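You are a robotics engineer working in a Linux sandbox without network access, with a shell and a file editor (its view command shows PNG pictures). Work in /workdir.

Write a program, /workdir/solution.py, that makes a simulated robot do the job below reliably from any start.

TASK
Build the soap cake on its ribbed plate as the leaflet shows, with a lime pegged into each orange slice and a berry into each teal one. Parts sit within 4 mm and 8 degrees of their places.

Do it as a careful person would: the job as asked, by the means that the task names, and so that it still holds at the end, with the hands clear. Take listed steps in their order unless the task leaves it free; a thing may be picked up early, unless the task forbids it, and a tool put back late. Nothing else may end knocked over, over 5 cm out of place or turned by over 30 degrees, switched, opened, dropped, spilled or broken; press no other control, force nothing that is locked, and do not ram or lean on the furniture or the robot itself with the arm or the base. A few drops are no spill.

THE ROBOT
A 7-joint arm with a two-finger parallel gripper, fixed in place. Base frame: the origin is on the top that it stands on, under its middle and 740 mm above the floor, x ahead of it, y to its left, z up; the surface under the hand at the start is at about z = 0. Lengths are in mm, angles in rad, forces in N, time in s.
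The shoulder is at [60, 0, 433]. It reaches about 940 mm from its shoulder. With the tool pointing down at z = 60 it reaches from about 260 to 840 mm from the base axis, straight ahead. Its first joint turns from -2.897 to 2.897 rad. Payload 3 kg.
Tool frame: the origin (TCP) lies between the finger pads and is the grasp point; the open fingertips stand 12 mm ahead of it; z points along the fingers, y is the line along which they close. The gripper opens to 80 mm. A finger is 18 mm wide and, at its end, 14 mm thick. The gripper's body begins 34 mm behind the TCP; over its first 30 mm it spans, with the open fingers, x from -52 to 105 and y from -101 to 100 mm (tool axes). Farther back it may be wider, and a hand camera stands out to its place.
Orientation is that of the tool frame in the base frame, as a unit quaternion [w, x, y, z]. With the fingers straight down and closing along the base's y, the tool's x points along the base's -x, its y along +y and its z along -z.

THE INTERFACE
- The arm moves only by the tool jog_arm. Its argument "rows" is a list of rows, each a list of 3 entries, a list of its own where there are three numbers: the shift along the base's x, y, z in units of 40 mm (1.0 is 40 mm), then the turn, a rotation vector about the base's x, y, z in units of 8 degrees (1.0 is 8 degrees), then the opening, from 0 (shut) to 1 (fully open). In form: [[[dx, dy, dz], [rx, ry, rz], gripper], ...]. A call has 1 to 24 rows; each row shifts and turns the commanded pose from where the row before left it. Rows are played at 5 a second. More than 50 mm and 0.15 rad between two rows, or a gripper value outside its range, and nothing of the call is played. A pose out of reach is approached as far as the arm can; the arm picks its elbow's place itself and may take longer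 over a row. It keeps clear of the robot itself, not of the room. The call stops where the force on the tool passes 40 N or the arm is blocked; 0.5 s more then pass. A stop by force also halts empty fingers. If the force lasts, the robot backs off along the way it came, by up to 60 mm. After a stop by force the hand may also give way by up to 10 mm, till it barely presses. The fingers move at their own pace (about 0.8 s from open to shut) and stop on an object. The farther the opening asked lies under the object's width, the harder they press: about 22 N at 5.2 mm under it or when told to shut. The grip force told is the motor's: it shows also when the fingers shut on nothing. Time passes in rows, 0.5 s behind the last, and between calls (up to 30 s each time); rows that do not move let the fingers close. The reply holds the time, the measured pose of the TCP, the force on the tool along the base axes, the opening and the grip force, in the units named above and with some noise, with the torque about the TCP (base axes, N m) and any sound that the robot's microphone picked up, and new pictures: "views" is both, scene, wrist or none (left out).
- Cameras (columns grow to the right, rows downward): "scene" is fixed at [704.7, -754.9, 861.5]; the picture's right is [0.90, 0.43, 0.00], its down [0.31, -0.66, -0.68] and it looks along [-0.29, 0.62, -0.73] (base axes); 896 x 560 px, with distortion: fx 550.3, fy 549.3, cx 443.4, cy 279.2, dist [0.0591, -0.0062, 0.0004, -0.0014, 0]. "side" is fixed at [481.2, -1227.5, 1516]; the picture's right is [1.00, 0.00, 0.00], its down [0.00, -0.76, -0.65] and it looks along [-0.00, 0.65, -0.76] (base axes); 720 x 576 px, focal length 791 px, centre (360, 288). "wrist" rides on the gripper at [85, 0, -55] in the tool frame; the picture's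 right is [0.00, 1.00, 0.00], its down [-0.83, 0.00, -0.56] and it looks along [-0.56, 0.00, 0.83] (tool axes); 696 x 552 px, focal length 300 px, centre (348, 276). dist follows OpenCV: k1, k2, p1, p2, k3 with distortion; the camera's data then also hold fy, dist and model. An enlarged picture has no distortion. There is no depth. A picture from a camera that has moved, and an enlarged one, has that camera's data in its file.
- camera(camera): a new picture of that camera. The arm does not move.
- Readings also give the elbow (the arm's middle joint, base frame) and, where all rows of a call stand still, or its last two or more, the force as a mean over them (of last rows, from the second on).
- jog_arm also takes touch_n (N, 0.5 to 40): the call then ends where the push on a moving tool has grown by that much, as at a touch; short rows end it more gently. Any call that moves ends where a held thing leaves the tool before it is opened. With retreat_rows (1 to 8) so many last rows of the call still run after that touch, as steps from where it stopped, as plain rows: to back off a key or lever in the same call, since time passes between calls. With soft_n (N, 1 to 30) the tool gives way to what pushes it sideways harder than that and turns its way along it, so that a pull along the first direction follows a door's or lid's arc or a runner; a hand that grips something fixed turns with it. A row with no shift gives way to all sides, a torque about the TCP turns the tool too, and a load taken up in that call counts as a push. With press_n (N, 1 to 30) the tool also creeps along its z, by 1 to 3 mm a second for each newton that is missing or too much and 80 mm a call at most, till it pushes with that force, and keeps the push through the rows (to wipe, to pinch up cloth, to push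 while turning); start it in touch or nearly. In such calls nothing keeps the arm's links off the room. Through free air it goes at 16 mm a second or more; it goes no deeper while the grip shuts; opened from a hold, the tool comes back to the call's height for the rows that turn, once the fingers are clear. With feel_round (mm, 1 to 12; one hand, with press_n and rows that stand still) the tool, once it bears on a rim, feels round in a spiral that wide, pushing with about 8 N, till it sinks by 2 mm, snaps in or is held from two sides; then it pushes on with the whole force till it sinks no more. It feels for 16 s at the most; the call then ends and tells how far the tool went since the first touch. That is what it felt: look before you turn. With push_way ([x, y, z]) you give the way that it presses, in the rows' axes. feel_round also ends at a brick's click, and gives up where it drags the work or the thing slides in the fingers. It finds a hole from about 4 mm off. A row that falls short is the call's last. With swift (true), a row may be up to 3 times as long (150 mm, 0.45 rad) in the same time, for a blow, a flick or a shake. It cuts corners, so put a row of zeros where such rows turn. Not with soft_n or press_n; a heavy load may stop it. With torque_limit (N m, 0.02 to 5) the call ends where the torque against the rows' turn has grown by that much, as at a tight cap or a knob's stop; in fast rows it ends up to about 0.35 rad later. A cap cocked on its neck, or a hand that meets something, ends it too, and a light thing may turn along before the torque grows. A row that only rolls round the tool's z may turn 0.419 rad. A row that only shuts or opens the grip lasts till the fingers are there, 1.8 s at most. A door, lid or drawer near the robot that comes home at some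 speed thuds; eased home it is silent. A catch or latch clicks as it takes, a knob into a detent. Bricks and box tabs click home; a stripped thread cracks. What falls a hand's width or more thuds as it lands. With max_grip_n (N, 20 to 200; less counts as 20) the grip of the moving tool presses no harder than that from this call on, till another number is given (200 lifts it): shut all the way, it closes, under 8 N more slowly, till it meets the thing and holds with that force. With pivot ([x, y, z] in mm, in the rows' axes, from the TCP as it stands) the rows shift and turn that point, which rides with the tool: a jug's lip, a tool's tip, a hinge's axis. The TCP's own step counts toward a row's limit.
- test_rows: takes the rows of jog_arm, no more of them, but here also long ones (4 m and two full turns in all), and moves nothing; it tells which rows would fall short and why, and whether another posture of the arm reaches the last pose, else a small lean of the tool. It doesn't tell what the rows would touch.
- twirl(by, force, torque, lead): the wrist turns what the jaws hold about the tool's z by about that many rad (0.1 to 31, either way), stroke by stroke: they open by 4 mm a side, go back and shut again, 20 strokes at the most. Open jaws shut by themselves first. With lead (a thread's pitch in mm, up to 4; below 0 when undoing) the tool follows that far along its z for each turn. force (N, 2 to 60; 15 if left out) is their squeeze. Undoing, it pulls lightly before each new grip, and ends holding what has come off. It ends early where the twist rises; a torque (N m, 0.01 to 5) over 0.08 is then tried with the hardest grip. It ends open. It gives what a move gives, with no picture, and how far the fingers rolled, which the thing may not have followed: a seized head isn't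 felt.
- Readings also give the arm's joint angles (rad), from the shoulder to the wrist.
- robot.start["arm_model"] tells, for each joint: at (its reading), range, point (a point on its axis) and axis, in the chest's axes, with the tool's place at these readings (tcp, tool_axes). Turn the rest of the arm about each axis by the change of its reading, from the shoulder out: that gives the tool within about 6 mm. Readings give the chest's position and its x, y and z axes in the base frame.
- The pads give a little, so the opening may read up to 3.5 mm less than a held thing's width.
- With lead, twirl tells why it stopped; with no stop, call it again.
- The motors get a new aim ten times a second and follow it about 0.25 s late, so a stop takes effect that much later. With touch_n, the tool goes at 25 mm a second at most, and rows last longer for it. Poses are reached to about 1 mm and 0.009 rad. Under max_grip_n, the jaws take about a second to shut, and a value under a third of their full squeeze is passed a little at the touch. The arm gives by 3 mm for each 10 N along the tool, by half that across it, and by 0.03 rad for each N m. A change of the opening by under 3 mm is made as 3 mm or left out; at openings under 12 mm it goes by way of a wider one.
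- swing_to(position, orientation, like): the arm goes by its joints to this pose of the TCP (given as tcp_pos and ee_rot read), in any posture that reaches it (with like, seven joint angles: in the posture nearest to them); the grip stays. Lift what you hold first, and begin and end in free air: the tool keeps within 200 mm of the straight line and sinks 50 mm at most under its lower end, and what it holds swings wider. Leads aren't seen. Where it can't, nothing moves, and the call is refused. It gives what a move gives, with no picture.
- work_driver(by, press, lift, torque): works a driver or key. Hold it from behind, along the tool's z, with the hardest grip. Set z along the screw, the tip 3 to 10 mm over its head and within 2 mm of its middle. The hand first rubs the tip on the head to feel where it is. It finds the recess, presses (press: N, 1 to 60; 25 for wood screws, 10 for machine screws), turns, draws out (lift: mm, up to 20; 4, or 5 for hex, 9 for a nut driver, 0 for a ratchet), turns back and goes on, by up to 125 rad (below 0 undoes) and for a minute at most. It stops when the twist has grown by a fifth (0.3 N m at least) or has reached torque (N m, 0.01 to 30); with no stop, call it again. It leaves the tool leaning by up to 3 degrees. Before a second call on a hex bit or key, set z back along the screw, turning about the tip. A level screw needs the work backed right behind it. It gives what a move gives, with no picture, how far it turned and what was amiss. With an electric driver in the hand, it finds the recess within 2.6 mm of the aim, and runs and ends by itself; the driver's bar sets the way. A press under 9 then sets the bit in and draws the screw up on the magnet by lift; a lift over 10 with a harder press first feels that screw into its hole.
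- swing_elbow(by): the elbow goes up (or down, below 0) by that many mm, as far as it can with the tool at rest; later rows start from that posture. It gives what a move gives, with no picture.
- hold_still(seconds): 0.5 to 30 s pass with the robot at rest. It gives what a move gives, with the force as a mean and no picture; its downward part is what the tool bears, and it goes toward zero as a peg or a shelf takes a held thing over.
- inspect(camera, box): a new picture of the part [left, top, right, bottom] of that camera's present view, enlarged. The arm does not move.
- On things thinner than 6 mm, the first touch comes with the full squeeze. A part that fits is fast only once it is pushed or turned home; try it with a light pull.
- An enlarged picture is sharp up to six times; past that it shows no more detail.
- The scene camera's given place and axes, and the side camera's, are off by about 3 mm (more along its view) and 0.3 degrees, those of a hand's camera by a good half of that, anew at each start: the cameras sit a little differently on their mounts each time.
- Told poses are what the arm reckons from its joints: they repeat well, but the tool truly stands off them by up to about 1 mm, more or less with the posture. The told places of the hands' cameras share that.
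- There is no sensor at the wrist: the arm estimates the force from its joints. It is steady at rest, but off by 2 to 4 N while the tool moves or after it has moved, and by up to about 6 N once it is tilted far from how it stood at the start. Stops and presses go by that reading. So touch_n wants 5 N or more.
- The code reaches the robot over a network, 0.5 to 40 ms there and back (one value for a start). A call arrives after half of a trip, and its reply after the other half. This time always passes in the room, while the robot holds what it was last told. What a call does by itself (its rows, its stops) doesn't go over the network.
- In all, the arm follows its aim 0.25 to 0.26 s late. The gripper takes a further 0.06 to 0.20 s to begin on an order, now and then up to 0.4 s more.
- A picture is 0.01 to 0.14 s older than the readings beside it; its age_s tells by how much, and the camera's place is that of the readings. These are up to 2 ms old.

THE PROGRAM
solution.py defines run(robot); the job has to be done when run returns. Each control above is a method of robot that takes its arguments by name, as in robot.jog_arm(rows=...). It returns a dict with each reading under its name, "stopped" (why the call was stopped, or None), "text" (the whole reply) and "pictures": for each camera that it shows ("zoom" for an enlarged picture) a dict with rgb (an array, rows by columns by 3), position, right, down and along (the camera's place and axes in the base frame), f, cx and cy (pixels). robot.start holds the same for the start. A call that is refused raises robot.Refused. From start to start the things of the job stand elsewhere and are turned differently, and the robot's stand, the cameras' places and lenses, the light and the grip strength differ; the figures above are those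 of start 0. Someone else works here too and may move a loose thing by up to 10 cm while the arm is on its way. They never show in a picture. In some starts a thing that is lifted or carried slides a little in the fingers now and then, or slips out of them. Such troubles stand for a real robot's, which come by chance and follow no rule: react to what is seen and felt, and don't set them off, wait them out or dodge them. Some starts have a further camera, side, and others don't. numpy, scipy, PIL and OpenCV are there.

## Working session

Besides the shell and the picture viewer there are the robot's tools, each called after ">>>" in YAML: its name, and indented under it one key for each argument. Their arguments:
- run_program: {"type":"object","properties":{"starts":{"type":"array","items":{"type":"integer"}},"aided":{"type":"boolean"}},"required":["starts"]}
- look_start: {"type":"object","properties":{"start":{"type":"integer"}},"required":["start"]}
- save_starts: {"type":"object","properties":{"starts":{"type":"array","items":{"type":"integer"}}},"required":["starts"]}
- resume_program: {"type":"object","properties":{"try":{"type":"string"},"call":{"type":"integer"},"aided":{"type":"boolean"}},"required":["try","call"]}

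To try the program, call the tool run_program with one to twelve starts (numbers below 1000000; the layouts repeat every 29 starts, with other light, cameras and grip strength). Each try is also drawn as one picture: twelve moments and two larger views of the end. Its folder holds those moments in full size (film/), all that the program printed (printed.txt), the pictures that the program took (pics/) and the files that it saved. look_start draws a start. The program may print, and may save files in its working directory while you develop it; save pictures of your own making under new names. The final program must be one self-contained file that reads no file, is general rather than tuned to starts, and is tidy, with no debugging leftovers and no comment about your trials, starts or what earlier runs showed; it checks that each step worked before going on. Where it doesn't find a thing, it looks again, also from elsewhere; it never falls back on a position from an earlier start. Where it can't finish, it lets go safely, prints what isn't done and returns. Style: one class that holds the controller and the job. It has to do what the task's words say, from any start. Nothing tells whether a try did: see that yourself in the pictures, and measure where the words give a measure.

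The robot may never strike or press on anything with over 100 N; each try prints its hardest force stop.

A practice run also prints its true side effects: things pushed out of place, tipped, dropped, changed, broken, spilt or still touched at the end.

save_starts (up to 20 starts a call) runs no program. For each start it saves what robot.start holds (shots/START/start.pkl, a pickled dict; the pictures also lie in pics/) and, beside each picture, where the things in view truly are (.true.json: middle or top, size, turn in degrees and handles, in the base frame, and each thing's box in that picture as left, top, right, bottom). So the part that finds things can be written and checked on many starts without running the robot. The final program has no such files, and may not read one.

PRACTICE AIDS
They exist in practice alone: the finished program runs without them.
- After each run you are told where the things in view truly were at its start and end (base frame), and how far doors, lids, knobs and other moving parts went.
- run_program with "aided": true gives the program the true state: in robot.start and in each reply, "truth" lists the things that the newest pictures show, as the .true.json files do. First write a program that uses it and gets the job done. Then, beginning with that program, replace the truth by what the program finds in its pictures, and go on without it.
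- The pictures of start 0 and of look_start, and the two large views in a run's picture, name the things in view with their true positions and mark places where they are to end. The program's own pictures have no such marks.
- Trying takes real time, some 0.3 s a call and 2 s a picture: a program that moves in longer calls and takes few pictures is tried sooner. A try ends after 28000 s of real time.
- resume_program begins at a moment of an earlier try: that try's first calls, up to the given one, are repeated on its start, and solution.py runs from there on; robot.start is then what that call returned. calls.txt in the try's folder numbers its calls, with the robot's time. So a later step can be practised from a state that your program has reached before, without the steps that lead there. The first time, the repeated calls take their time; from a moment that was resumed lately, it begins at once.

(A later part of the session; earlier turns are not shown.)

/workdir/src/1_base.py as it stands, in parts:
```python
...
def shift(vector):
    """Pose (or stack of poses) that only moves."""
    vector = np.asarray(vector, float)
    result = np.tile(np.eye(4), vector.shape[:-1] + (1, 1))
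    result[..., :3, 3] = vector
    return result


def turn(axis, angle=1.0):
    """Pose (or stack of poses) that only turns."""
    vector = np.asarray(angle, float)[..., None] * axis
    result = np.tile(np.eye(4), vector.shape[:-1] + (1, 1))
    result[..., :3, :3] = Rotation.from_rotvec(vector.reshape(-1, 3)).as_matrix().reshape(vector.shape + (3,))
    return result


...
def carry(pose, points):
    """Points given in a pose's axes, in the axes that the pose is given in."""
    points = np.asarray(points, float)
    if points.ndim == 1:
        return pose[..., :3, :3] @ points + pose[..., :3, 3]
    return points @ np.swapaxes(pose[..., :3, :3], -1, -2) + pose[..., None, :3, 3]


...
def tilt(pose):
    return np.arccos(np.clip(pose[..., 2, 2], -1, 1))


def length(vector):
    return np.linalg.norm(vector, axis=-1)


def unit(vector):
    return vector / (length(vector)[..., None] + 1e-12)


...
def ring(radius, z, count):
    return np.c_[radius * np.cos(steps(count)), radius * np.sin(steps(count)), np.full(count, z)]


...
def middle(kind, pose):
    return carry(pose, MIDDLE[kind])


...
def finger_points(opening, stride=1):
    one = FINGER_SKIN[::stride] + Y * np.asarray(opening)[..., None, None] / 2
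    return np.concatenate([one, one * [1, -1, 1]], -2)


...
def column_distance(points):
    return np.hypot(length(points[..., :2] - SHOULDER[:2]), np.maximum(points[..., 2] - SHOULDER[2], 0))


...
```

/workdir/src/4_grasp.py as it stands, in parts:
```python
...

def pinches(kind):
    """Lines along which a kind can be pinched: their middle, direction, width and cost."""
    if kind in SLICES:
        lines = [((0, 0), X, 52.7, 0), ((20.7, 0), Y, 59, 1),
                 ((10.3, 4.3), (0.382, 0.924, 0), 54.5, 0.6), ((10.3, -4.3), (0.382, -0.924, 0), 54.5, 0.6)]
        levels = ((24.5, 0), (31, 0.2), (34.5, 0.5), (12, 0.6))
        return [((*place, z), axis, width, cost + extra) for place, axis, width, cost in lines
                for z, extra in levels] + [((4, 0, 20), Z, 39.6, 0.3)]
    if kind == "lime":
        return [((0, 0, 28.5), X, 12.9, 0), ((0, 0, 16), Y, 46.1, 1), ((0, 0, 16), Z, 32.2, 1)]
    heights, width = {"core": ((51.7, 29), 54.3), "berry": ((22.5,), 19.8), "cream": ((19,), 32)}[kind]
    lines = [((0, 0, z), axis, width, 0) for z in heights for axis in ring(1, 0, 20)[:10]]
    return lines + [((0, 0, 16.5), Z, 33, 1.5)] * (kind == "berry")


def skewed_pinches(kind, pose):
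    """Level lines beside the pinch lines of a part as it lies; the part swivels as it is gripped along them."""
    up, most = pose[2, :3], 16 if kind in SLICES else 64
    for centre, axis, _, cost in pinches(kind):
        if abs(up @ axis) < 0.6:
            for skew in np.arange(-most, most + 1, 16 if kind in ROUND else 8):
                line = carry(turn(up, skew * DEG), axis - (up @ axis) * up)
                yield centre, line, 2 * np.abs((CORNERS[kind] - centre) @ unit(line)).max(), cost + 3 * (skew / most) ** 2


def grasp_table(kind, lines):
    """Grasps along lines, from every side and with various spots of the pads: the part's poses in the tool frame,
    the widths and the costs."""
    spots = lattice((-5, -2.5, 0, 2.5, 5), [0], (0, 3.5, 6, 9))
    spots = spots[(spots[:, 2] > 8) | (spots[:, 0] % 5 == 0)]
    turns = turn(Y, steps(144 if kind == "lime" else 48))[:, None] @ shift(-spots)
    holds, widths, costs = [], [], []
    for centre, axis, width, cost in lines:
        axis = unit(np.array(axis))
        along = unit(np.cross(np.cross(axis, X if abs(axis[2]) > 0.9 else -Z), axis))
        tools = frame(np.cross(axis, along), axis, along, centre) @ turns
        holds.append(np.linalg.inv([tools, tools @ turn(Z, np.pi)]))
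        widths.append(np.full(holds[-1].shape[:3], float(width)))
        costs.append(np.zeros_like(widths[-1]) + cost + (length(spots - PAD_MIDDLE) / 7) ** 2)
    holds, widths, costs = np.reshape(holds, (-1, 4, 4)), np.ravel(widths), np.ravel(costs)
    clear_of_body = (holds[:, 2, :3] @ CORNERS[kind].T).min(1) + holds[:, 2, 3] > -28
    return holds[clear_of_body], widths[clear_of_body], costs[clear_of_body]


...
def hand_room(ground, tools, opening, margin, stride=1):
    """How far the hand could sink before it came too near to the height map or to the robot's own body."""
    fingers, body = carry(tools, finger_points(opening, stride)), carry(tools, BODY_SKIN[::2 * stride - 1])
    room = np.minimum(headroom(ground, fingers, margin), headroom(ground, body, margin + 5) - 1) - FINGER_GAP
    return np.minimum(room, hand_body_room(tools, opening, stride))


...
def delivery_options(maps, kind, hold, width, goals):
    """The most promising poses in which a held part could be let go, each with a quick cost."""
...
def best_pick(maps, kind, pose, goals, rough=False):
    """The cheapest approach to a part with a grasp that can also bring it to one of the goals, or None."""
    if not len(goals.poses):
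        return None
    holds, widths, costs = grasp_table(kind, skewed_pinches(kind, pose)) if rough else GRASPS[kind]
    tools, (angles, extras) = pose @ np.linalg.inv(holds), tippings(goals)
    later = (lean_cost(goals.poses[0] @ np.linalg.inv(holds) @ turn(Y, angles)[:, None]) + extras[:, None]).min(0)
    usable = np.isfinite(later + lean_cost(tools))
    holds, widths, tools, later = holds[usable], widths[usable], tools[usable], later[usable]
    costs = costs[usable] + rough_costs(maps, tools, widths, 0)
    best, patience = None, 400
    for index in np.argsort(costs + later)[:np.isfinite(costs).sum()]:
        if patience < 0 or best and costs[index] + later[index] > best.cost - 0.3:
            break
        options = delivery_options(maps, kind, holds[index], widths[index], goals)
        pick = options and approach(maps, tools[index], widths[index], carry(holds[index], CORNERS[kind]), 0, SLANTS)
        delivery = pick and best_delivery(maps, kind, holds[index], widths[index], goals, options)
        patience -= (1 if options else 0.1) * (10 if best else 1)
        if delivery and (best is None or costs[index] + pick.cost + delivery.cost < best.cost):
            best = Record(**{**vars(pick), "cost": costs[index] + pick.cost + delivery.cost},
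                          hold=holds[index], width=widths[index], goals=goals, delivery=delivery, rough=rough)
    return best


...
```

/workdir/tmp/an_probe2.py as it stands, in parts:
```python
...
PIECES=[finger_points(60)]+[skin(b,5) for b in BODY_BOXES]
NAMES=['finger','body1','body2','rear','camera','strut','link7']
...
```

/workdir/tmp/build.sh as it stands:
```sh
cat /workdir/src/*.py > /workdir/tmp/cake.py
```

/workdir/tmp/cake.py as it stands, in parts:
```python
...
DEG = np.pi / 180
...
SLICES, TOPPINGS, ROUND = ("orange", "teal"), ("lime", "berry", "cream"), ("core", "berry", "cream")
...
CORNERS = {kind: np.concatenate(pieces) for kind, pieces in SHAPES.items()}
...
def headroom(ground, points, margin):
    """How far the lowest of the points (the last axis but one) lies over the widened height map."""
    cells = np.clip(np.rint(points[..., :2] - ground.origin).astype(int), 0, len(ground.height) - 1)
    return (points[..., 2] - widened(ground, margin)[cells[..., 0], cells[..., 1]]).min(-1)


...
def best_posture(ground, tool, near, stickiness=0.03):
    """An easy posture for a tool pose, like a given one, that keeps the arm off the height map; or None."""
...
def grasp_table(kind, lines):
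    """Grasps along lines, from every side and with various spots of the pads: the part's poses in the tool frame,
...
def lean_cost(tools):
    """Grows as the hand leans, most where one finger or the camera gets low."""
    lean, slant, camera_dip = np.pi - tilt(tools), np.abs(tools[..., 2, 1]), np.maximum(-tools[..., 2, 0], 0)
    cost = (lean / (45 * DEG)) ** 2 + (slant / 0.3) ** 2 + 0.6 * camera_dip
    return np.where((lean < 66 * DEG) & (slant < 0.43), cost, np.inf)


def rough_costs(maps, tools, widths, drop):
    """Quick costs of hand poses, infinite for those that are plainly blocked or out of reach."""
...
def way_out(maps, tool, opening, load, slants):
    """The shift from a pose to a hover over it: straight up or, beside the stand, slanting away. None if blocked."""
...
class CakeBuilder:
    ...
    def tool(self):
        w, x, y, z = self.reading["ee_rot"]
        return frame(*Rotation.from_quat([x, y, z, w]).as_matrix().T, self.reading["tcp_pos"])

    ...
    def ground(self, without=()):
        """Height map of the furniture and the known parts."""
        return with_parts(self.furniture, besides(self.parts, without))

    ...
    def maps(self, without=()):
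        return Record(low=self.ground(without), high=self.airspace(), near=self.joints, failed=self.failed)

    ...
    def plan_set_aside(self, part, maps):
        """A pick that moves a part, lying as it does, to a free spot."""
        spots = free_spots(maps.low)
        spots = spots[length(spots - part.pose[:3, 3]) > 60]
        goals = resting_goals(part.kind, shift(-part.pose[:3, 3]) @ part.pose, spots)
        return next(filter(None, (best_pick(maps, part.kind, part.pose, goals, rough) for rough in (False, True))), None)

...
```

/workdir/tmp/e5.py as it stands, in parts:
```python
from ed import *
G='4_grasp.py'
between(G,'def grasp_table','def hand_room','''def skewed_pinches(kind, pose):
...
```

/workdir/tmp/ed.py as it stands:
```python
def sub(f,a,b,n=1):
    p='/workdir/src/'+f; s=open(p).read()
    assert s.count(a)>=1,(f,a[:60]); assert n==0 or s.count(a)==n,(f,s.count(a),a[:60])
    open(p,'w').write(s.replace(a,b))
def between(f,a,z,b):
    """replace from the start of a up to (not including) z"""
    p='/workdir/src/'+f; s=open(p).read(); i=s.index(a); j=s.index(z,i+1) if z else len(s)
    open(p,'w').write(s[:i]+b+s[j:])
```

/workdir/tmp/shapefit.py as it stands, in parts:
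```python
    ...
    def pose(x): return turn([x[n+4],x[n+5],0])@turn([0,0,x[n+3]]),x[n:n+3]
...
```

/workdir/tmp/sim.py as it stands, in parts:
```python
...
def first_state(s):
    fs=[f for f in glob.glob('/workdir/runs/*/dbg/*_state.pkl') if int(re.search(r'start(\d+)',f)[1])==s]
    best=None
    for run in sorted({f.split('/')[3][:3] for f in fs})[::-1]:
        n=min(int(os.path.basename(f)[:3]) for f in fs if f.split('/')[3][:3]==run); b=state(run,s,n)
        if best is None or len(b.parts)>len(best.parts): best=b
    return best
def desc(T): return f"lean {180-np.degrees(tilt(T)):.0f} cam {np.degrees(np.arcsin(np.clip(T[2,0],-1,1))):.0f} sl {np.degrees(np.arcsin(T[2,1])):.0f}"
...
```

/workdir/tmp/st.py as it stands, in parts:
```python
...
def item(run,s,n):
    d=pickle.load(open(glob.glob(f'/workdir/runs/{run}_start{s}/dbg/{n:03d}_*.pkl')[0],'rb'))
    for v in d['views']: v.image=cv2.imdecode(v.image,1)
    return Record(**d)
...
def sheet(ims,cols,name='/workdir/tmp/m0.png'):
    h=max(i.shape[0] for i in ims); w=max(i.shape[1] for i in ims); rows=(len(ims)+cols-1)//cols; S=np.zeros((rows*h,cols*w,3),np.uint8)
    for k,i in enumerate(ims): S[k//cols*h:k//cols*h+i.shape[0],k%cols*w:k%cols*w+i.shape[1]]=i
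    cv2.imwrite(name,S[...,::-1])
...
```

```bash
cd /workdir/tmp; cat > e6.py <<'E'
from ed import *
G='4_grasp.py'
between(G,'def pinches','def grasp_table','''def pinches(kind):
    """Lines along which a kind can be pinched: middle, direction, width, cost and the most skew (degrees) they bear."""
    if kind in SLICES:
        lines = [((0, 0), X, 52.7, 0, 24), ((20.7, 0), Y, 59, 1, 8),
                 ((10.3, 4.3), (0.382, 0.924, 0), 54.5, 0.6, 8), ((10.3, -4.3), (0.382, -0.924, 0), 54.5, 0.6, 8)]
        levels = ((24.5, 0), (31, 0.2), (34.5, 0.5), (12, 0.6))
        return [((*place, z), axis, width, cost + extra, skew) for place, axis, width, cost, skew in lines
                for z, extra in levels] + [((4, 0, 20), Z, 39.6, 0.3, 24)]
    if kind == "lime":
        return [((0, 0, 28.5), X, 12.9, 0, 64), ((0, 9, 27), X, 12.4, 1.5, 48), ((0, -9, 27), X, 12.4, 1.5, 48),
                ((0, 0, 16), Y, 46.1, 1, 16), ((0, 0, 16), Z, 32.2, 1, 16)]
    heights, width = {"core": ((51.7, 29), 54.3), "berry": ((22.5,), 19.8), "cream": ((19,), 32)}[kind]
    lines = [((0, 0, z), axis, width, 0, 16) for z in heights for axis in ring(1, 0, 20)[:10]]
    return lines + [((0, 0, 16.5), Z, 33, 1.5, 8)] * (kind == "berry")


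def skewed_pinches(kind, pose):
    """Level lines beside the pinch lines of a part as it lies; the part swivels as it is gripped along them."""
    up = pose[2, :3]
    for centre, axis, _, cost, most in pinches(kind):
        if abs(up @ axis) < 0.6:
            for skew in np.arange(-most, most + 1, 8):
                line = carry(turn(up, skew * DEG), unit(axis - (up @ axis) * up))
                yield centre, line, 2 * np.abs((CORNERS[kind] - centre) @ line).max(), cost + 2 * (skew / most) ** 2, 0


''')
sub(G,'for centre, axis, width, cost in lines:','for centre, axis, width, cost, _ in lines:')
sub(G,'''        options = delivery_options(maps, kind, holds[index], widths[index], goals)
''','''        roomy = hand_room(maps.low, tools[index], widths[index] + 8, 2) >= 0
        options = roomy and delivery_options(maps, kind, holds[index], widths[index], goals)
''')
E
python3 e6.py; sh build.sh; cat > a9.py <<'E'
from sim import *
import time
for s,xy in ((28,(871,257)),(2,(884,211)),(12,(179,-38)),(21,(167,-37)),(2,(160,-79))):
    b=first_state(s); b.failed=[]; p=min(b.parts,key=lambda p:length(middle(p.kind,p.pose)[:2]-xy)); m=b.maps(b.parts)
    t=time.time(); k=b.plan_set_aside(p,m)
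    print(s,xy,k and (round(k.cost,1),k.rough,k.width.round(),k.opening.round() if k.opening<80 else 80,desc(k.tool),'az',np.degrees(np.arctan2(k.tool[1,1],k.tool[0,1])).round(),k.way.round(),np.linalg.inv(k.hold)[:3,3].round()),round(time.time()-t))
E
/usr/bin/time -f %MKB timeout 550 python3 a9.py 2>&1| sed 's/np.float64//g'
```

```text
bash: line 295: /usr/bin/time: No such file or directory
```

```bash
cd /workdir/tmp; echo "import resource; print(resource.getrusage(0).ru_maxrss//1024,'MB')" >> a9.py; timeout 550 python3 a9.py 2>&1| sed 's/np.float64//g'
```

```text
28 (871, 257) None 0
2 (884, 211) ((6.4), False, (54.0), 80, 'lean 37 cam 37 sl 0', 'az', (-85.0), array([ 0.,  0., 81.]), array([ 3.,  7., 37.])) 0
12 (179, -38) ((5.2), True, (35.0), (61.0), 'lean 53 cam 53 sl -0', 'az', (114.0), array([44., 20., 80.]), array([-5., -5., 34.])) 2
21 (167, -37) None 2
2 (160, -79) ((4.9), True, (35.0), (49.0), 'lean 48 cam 48 sl 0', 'az', (102.0), array([ 60.,  13., 103.]), array([-6., -5., 29.])) 2
453 MB
```

```bash
cd /workdir/tmp; cat > a10.py <<'E'
from sim import *
from an_probe2 import PIECES,NAMES
for s,xy in ((21,(167,-37)),(28,(871,257))):
    b=first_state(s); b.failed=[]; p=min(b.parts,key=lambda p:length(middle(p.kind,p.pose)[:2]-xy)); m=b.maps(b.parts)
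    print(s,p.pose[:3,3],np.degrees(tilt(p.pose)).round(1),'leaflet',b.leaflet,b.leaflet@np.r_[p.pose[:3,3],1])
    holds,widths,costs=grasp_table(p.kind,skewed_pinches(p.kind,p.pose))
    tools=p.pose@np.linalg.inv(holds); ok=np.isfinite(lean_cost(tools)); holds,widths,tools=holds[ok],widths[ok],tools[ok]
    c=rough_costs(m,tools,widths,3 if s!=28 else 60); idx=np.flatnonzero(np.isfinite(c))
    room=np.array([hand_room(m.low,tools[i],np.array([widths[i],widths[i]+8]),2).min() for i in idx]); seen=set()
    print(s,len(idx),(room>0).sum())
    for i,r in sorted(zip(idx,room),key=lambda x:-x[1])[:1500]:
        T=tools[i]; az=np.degrees(np.arctan2(T[1,1],T[0,1])).round()
        if az in seen: continue
        j=best_posture(m.low,T,m.near)
        if j is None and s==21: continue
        seen.add(az); load=carry(holds[i],CORNERS[p.kind]); PP=[finger_points(widths[i]+8)]+PIECES[1:]
        g=[headroom(m.low,carry(T,q),7 if k else 2) for k,q in enumerate(PP)]
        col=[np.where(carry(T,q)[:,2]>98,column_distance(carry(T,q)),999).min() for q in PP]; sl=[length(carry(T,q)-np.clip(carry(T,q),*STAND_BOXES[0].T)).min() for q in PP]
        w=j is not None and way_out(m,T,widths[i]+8,load,SLANTS); hv=None if w is None or w is False else best_posture(m.high,shift(w)@T,j,3.0)
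        print('  ',desc(T),'az',az,'w',widths[i].round(),'room',r.round(1),NAMES[np.argmin(g)],min(g).round(1),'col',NAMES[np.argmin(col)],round(min(col)),'slab',NAMES[np.argmin(sl)],round(min(sl)),'way',w,'hover',None if hv is None else np.abs(hv-j).max().round(2))
        if len(seen)>5: break
E
timeout 550 python3 a10.py | sed 's/np.float64//g'
```

```text
21 [166.95 -36.92   1.16] 0.0 leaflet [ -0.61   0.62   0.5  425.28] 301.083831663053
21 1663 2
   lean 25 cam -25 sl -0 az -78.0 w 29.0 room -3.4 camera 0.3 col rear 99 slab rear 2 way None hover None
   lean 57 cam 57 sl 0 az 118.0 w 31.0 room -4.6 rear -5.8 col camera 98 slab body1 0 way None hover None
   lean 55 cam 55 sl 0 az 126.0 w 35.0 room -5.0 rear 3.2 col camera 95 slab body1 0 way None hover None
   lean 25 cam -25 sl -0 az -70.0 w 36.0 room -5.0 camera 5.3 col rear 97 slab body1 0 way None hover None
   lean 52 cam 52 sl 0 az 46.0 w 36.0 room -5.1 rear -3.1 col camera 94 slab body1 0 way None hover None
   lean 52 cam 52 sl 0 az 54.0 w 29.0 room -5.1 rear -3.1 col camera 94 slab body1 0 way None hover None
28 [871.04 257.38   8.38] 0.0 leaflet [ -0.62   0.61   0.5  384.66] 10.34326390324378
28 867 0
   lean 30 cam 30 sl 0 az -56.0 w 53.0 room -39.2 body2 -43.9 col link7 712 slab link7 580 way [ 0.    0.   80.42] hover 0.32
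   lean 30 cam -30 sl 0 az 124.0 w 53.0 room -39.2 body2 -43.9 col link7 709 slab link7 572 way [ 0.    0.   80.42] hover 0.31
   lean 30 cam 30 sl 0 az -80.0 w 62.0 room -40.3 body1 -38.3 col link7 724 slab link7 605 way [ 0.    0.   80.42] hover 0.31
   lean 30 cam -30 sl 0 az 100.0 w 62.0 room -40.3 body1 -38.3 col link7 725 slab camera 588 way [ 0.    0.   80.42] hover 0.31
   lean 30 cam -30 sl -0 az 108.0 w 57.0 room -42.8 body2 -40.9 col link7 730 slab camera 588 way [ 0.    0.   80.42] hover 0.3
   lean 30 cam 30 sl 0 az -72.0 w 57.0 room -42.8 body2 -40.9 col link7 730 slab link7 592 way [ 0.    0.   80.42] hover 0.3
```

```bash
cd /workdir/tmp; cat > a7.py <<'E'
from sim import *
b=first_state(28); g=b.ground(); o=g.origin.astype(int)
H=g.height[600-o[0]:1050-o[0],-50-o[1]:450-o[1]]
a=cv2.applyColorMap(np.clip(H*1.5,0,255).astype(np.uint8),cv2.COLORMAP_TURBO)[...,::-1].copy()
ims=[a]
for f in sorted(glob.glob('/workdir/runs/015_start28/dbg/*_rec.pkl'))[:22]:
    d=item('015',28,int(f.split('/')[-1][:3]))
    if length(d.place[:2]-[871,257])<30: ims+=[cv2.resize(v.image,(500,397)) for v in d.views[:2]]
for n in ('scene','side'):
    for f in glob.glob(f'/workdir/shots/28/**/*{n}.png',recursive=True)[:1]:
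        im=cv2.imread(f)[...,::-1]; ims.append(cv2.resize(im,(500,int(500*im.shape[0]/im.shape[1]))))
sheet(ims,3)
E
python3 a7.py
```

```text
(no output)
```

View /workdir/tmp/m0.png

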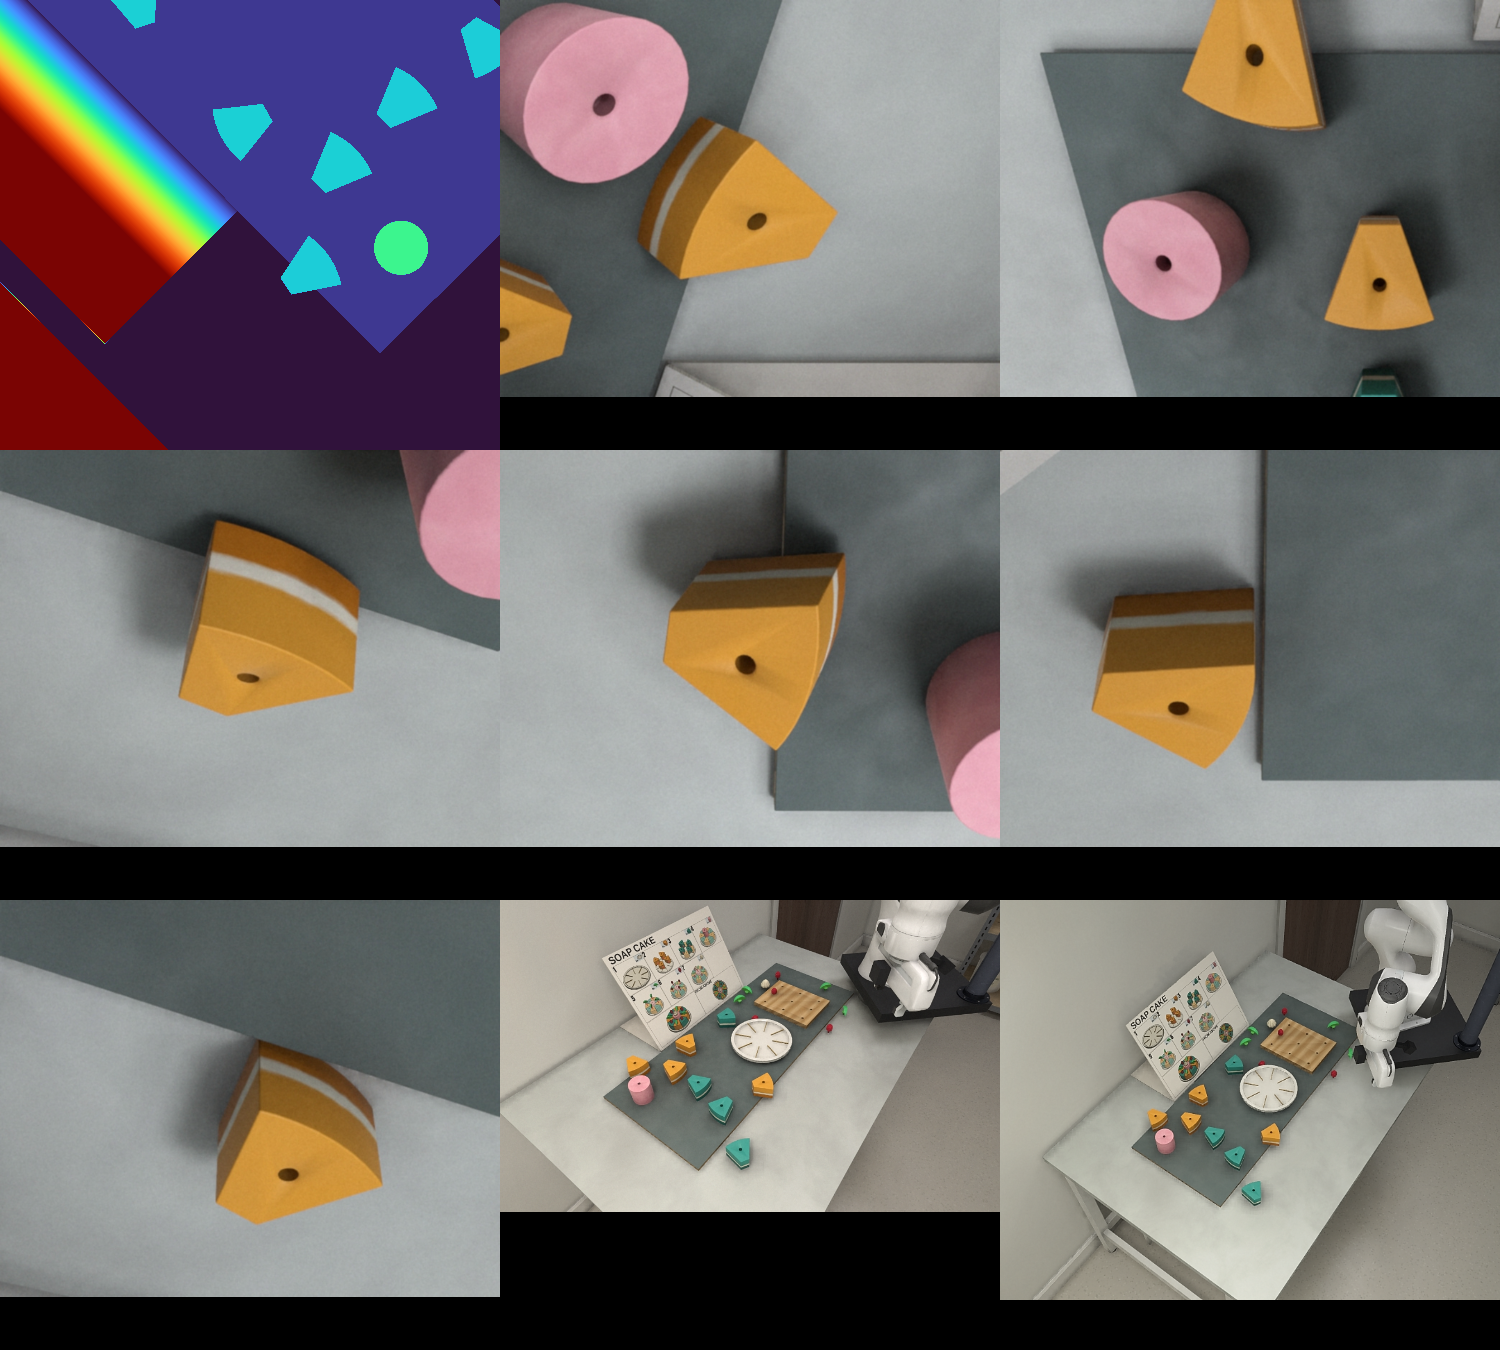

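```bash
cd /workdir && ls && ls tmp src runs | head -100 && wc -l src/*.py && cat solution.py && cat tmp/wrap_run.py && cat tmp/dev_run.py
```

```text
pics
runs
shots
solution.py
src
src_015
start0
tmp
runs:
003_start3
004_start3
005_start3
006_start3
007_start3
008_start3
009_start3
010_start21
010_start24
011_start21
012_start0
012_start1
012_start12
012_start17
012_start2
012_start22
012_start24
012_start25
012_start27
012_start28
012_start6
012_start7
013_start0
013_start12
013_start7
013_start9
014_start0
014_start12
014_start9
015_start1
015_start11
015_start12
015_start17
015_start2
015_start21
015_start22
015_start24
015_start27
015_start28
015_start6
015_start9
016_start12
016_start2
016_start21

src:
1_base.py
2_vision.py
3_plan.py
4_grasp.py
5_robot.py
6_job.py
9_run.py

tmp:
__pycache__
a.log
a1.py
a10.py
a2.py
a3.py
a4.py
a5.py
a6.py
a7.py
a8.py
a9.py
an_probe.py
an_probe2.py
an_ref.py
b.log
build.sh
bundle.py
cake.py
cal.py
cal0.pkl
cal1.pkl
cal12.pkl
cal17.pkl
cal2.pkl
cal2.py
cal21.pkl
cal22.pkl
cal24.pkl
cal25.pkl
cal27.pkl
cal28.pkl
cal6.pkl
cal7.pkl
dbg.py
dev_probe.py
dev_probe2.py
dev_run.py
dev_survey.py
e1.py
e2.py
e3.py
e4.py
e5.py
  276 src/1_base.py
  424 src/2_vision.py
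  138 src/3_plan.py
  225 src/4_grasp.py
  243 src/5_robot.py
  310 src/6_job.py
    3 src/9_run.py
 1619 total
import sys; sys.path.insert(0,'/workdir/tmp')
import dev_run
def run(robot):
    dev_run.run(robot,until=lambda s:bool(s.slots) and (s.searches>0 or len(s.parts)==18))
import sys; sys.path.insert(0,'/workdir/tmp')
from dev_run import run
"""dev wrapper: runs cake.CakeBuilder with a log (log.txt), overlays (dbg/) and state pickles"""
import sys,os,time,pickle,traceback,builtins,importlib.util
import numpy as np
def make(robot,opts):
    src=open('/workdir/tmp/cake.py').read(); open('cake_used.py','w').write(src)
    import types; cake=types.ModuleType('cake'); exec(compile(src,'cake_used.py','exec'),cake.__dict__); sys.modules['cake']=cake
    g=cake.__dict__; cv2=cake.cv2; R=cake.Record
    np.set_printoptions(precision=1,suppress=True,linewidth=250)
    os.makedirs('dbg',exist_ok=True); LOG=open('log.txt','w'); N=[0]; SET=[]; B=[]
    def log(*a):
        print(f"{B[0].reading['t']:6.0f}",*a,file=LOG,flush=True)
    def pr(*a):
        log('###',*a); SET.append(' '.join(map(str,a)))
    g['print']=pr
    def slim(v): return R(**{**vars(v),'masks':{},'outlines':{},'image':cv2.imencode('.jpg',v.image,[1,97,cv2.IMWRITE_JPEG_SAMPLING_FACTOR,cv2.IMWRITE_JPEG_SAMPLING_FACTOR_444])[1]})
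    def save(tag,**d):
        N[0]+=1; pickle.dump(d,open(f'dbg/{N[0]:03d}_{tag}.pkl','wb')); return f'#{N[0]}'
    def desc(T): return f"{T[:3,3].round()} lean {180-np.degrees(cake.tilt(T)):.0f} cam {np.degrees(np.arcsin(np.clip(T[2,0],-1,1))):.0f} sl {np.degrees(np.arcsin(T[2,1])):.0f}"
    def pdesc(k,T): return f"{k} {cake.middle(k,T)} t{np.degrees(cake.tilt(T)):.0f} h{np.degrees(np.arctan2(T[1,0],T[0,0])):.0f}"
    of,oh,orec=cake.fit,cake.locate_hole,cake.recognise; inner=[0]
    def fit(views,kind,pose,info,slack=6.0):
        r=of(views,kind,pose,info,slack)
        if not inner[0]:
            who=sys._getframe(1).f_code.co_name; who=sys._getframe(2).f_code.co_name if who in('fit_closely','<genexpr>','<listcomp>') else who
            A=views[0].tool[:3,:3] if who=='check_load' else np.eye(3)
            log('  fit',who,kind,save(who,views=[slim(v) for v in views],kind=kind,before=pose,after=r[0],info=info,slack=slack),'d',A.T@(cake.middle(kind,r[0])-cake.middle(kind,pose)),'r',A.T@np.degrees(cake.turn_between(pose,r[0])),f'sup {r[1]:.2f}')
        return r
    def rec(views,kind,place):
        inner[0]+=1
        try: r=orec(views,kind,place)
        finally: inner[0]-=1
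        log('  rec',pdesc(kind,r[0]),f'sup {r[1]:.2f} n{len(views)}',save('rec',views=[slim(v) for v in views],kind=kind,place=place,before=r[0],after=r[0])); return r
    def hole(views,place,doubt):
        r=oh(views,place,doubt); log('  hole',sys._getframe(1).f_code.co_name,save('hole',views=[slim(v) for v in views],place=place,found=r),None if r is None else r-place); return r
    ohand=cake.fit_in_hand
    def hand(view,kind,pose):
        inner[0]+=1
        try: r=ohand(view,kind,pose); sup=of([view],kind,r,np.eye(6)*1e6,1.0)[1]
        finally: inner[0]-=1
        A=view.tool[:3,:3]
        log('  fit check_load',kind,save('hand',views=[slim(view)],kind=kind,before=pose,after=r),'d',A.T@(cake.middle(kind,r)-cake.middle(kind,pose)),'r',A.T@np.degrees(cake.turn_between(pose,r)),f'sup {sup:.2f}'); return r
    g['fit'],g['locate_hole'],g['recognise'],g['fit_in_hand']=fit,hole,rec,hand
    class Dev(cake.CakeBuilder):
        def state(s): return dict(plate=s.plate,mat=s.mat,leaflet=s.leaflet,furniture=R(origin=s.furniture.origin,height=cv2.imencode('.png',np.round(s.furniture.height*10).astype(np.uint16))[1],grown={}),parts=s.parts,slots=s.slots,gains=s.gains,correction=s.correction,mount=s.mount,failed=s.failed,joints=s.joints)
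        def survey(s):
            super().survey(); log('survey',len(s.parts),'plate',s.plate[:2,3],'corr',s.correction[:3,3],'gains',s.gains)
        def next_pick(s):
            tag=save('state',**s.state()); t=time.time(); part,p=super().next_pick()
            log('PICK',pdesc(part.kind,part.pose),f"cost {p.cost:.1f} {'ROUGH ' if p.rough else ''}w{p.width:.0f}/{p.opening:.0f}",desc(p.tool),f'way {p.way[:2].round()}' if p.way[:2].any() else '','->',p.delivery.goal[:3,3].round(),f't{np.degrees(cake.tilt(p.delivery.goal)):.0f} l{180-np.degrees(cake.tilt(p.delivery.tool)):.0f} {time.time()-t:.0f}s',tag,'call',CALLS[0]); return part,p
        def set_grip(s,o):
            super().set_grip(o)
            if o==0: log('  closed',s.reading['width'],s.reading['gripper_force'])
        def descend(s,tool,st,*a):
            r=super().descend(tool,st,*a); log('  descend',desc(tool) if sys._getframe(1).f_code.co_name!='pick' else '',f'to {st[-1][0]:.1f} short {r:.1f} err',(s.tool[:2,3]-tool[:2,3]),f"{np.degrees(cake.length(cake.turn_between(tool,s.tool))):.1f}deg F",np.array(s.reading['force']),'STOP' if s.reading['stopped'] else ''); return r
        def search(s,place):
            log('SEARCH',place.round(),{k:s.missing(k) for k in cake.RECIPE if s.missing(k)}); super().search(place)
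        def inspect(s):
            log('INSPECT'); return super().inspect()
        def step(s):
            if opts.get('until') and opts['until'](s) or time.time()-T0>opts.get('limit',2700) and not s.load:
                if s.slots: log('CUT',save('state',**s.state()),len(s.empty_slots()))
                SET.append('CUT'); return True
            return super().step()
    CALLS=[0]; T0=time.time()
    class Rob:
        def __getattr__(s,n):
            a=getattr(robot,n)
            if n in('start','Refused'): return a
            def f(**k):
                CALLS[0]+=1
                try: r=a(**k)
                except robot.Refused as e: log('  REFUSED',n,str(e)[:60],B[0].joints.round(2).tolist(),np.round(k.get('like',0),2).tolist()); raise
                if r.get('stopped') and not(n=='jog_arm' and k.get('touch_n') and 'touch' in r['stopped']): log('  stopped',n,r['stopped'][:200],r.get('force'))
                if n=='test_rows' and 'would fall short' in r['text']: log('  test_rows',r['text'][:300])
                return r
            return f
    b=Dev(Rob()); B.append(b); return b,cake,log,SET
def run(robot,**opts):
    t0=time.time(); b,cake,log,SET=make(robot,opts)
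    try:
        if opts.get('prepare'): opts['prepare'](b,cake,log)
        b.build()
    except Exception:
        log(traceback.format_exc()); print(traceback.format_exc()[-400:])
    print(f"{time.time()-t0:.0f}s",len(SET)-1,'setbacks;','CUT' if 'CUT' in SET else SET[-1][:150] if SET else '')
```

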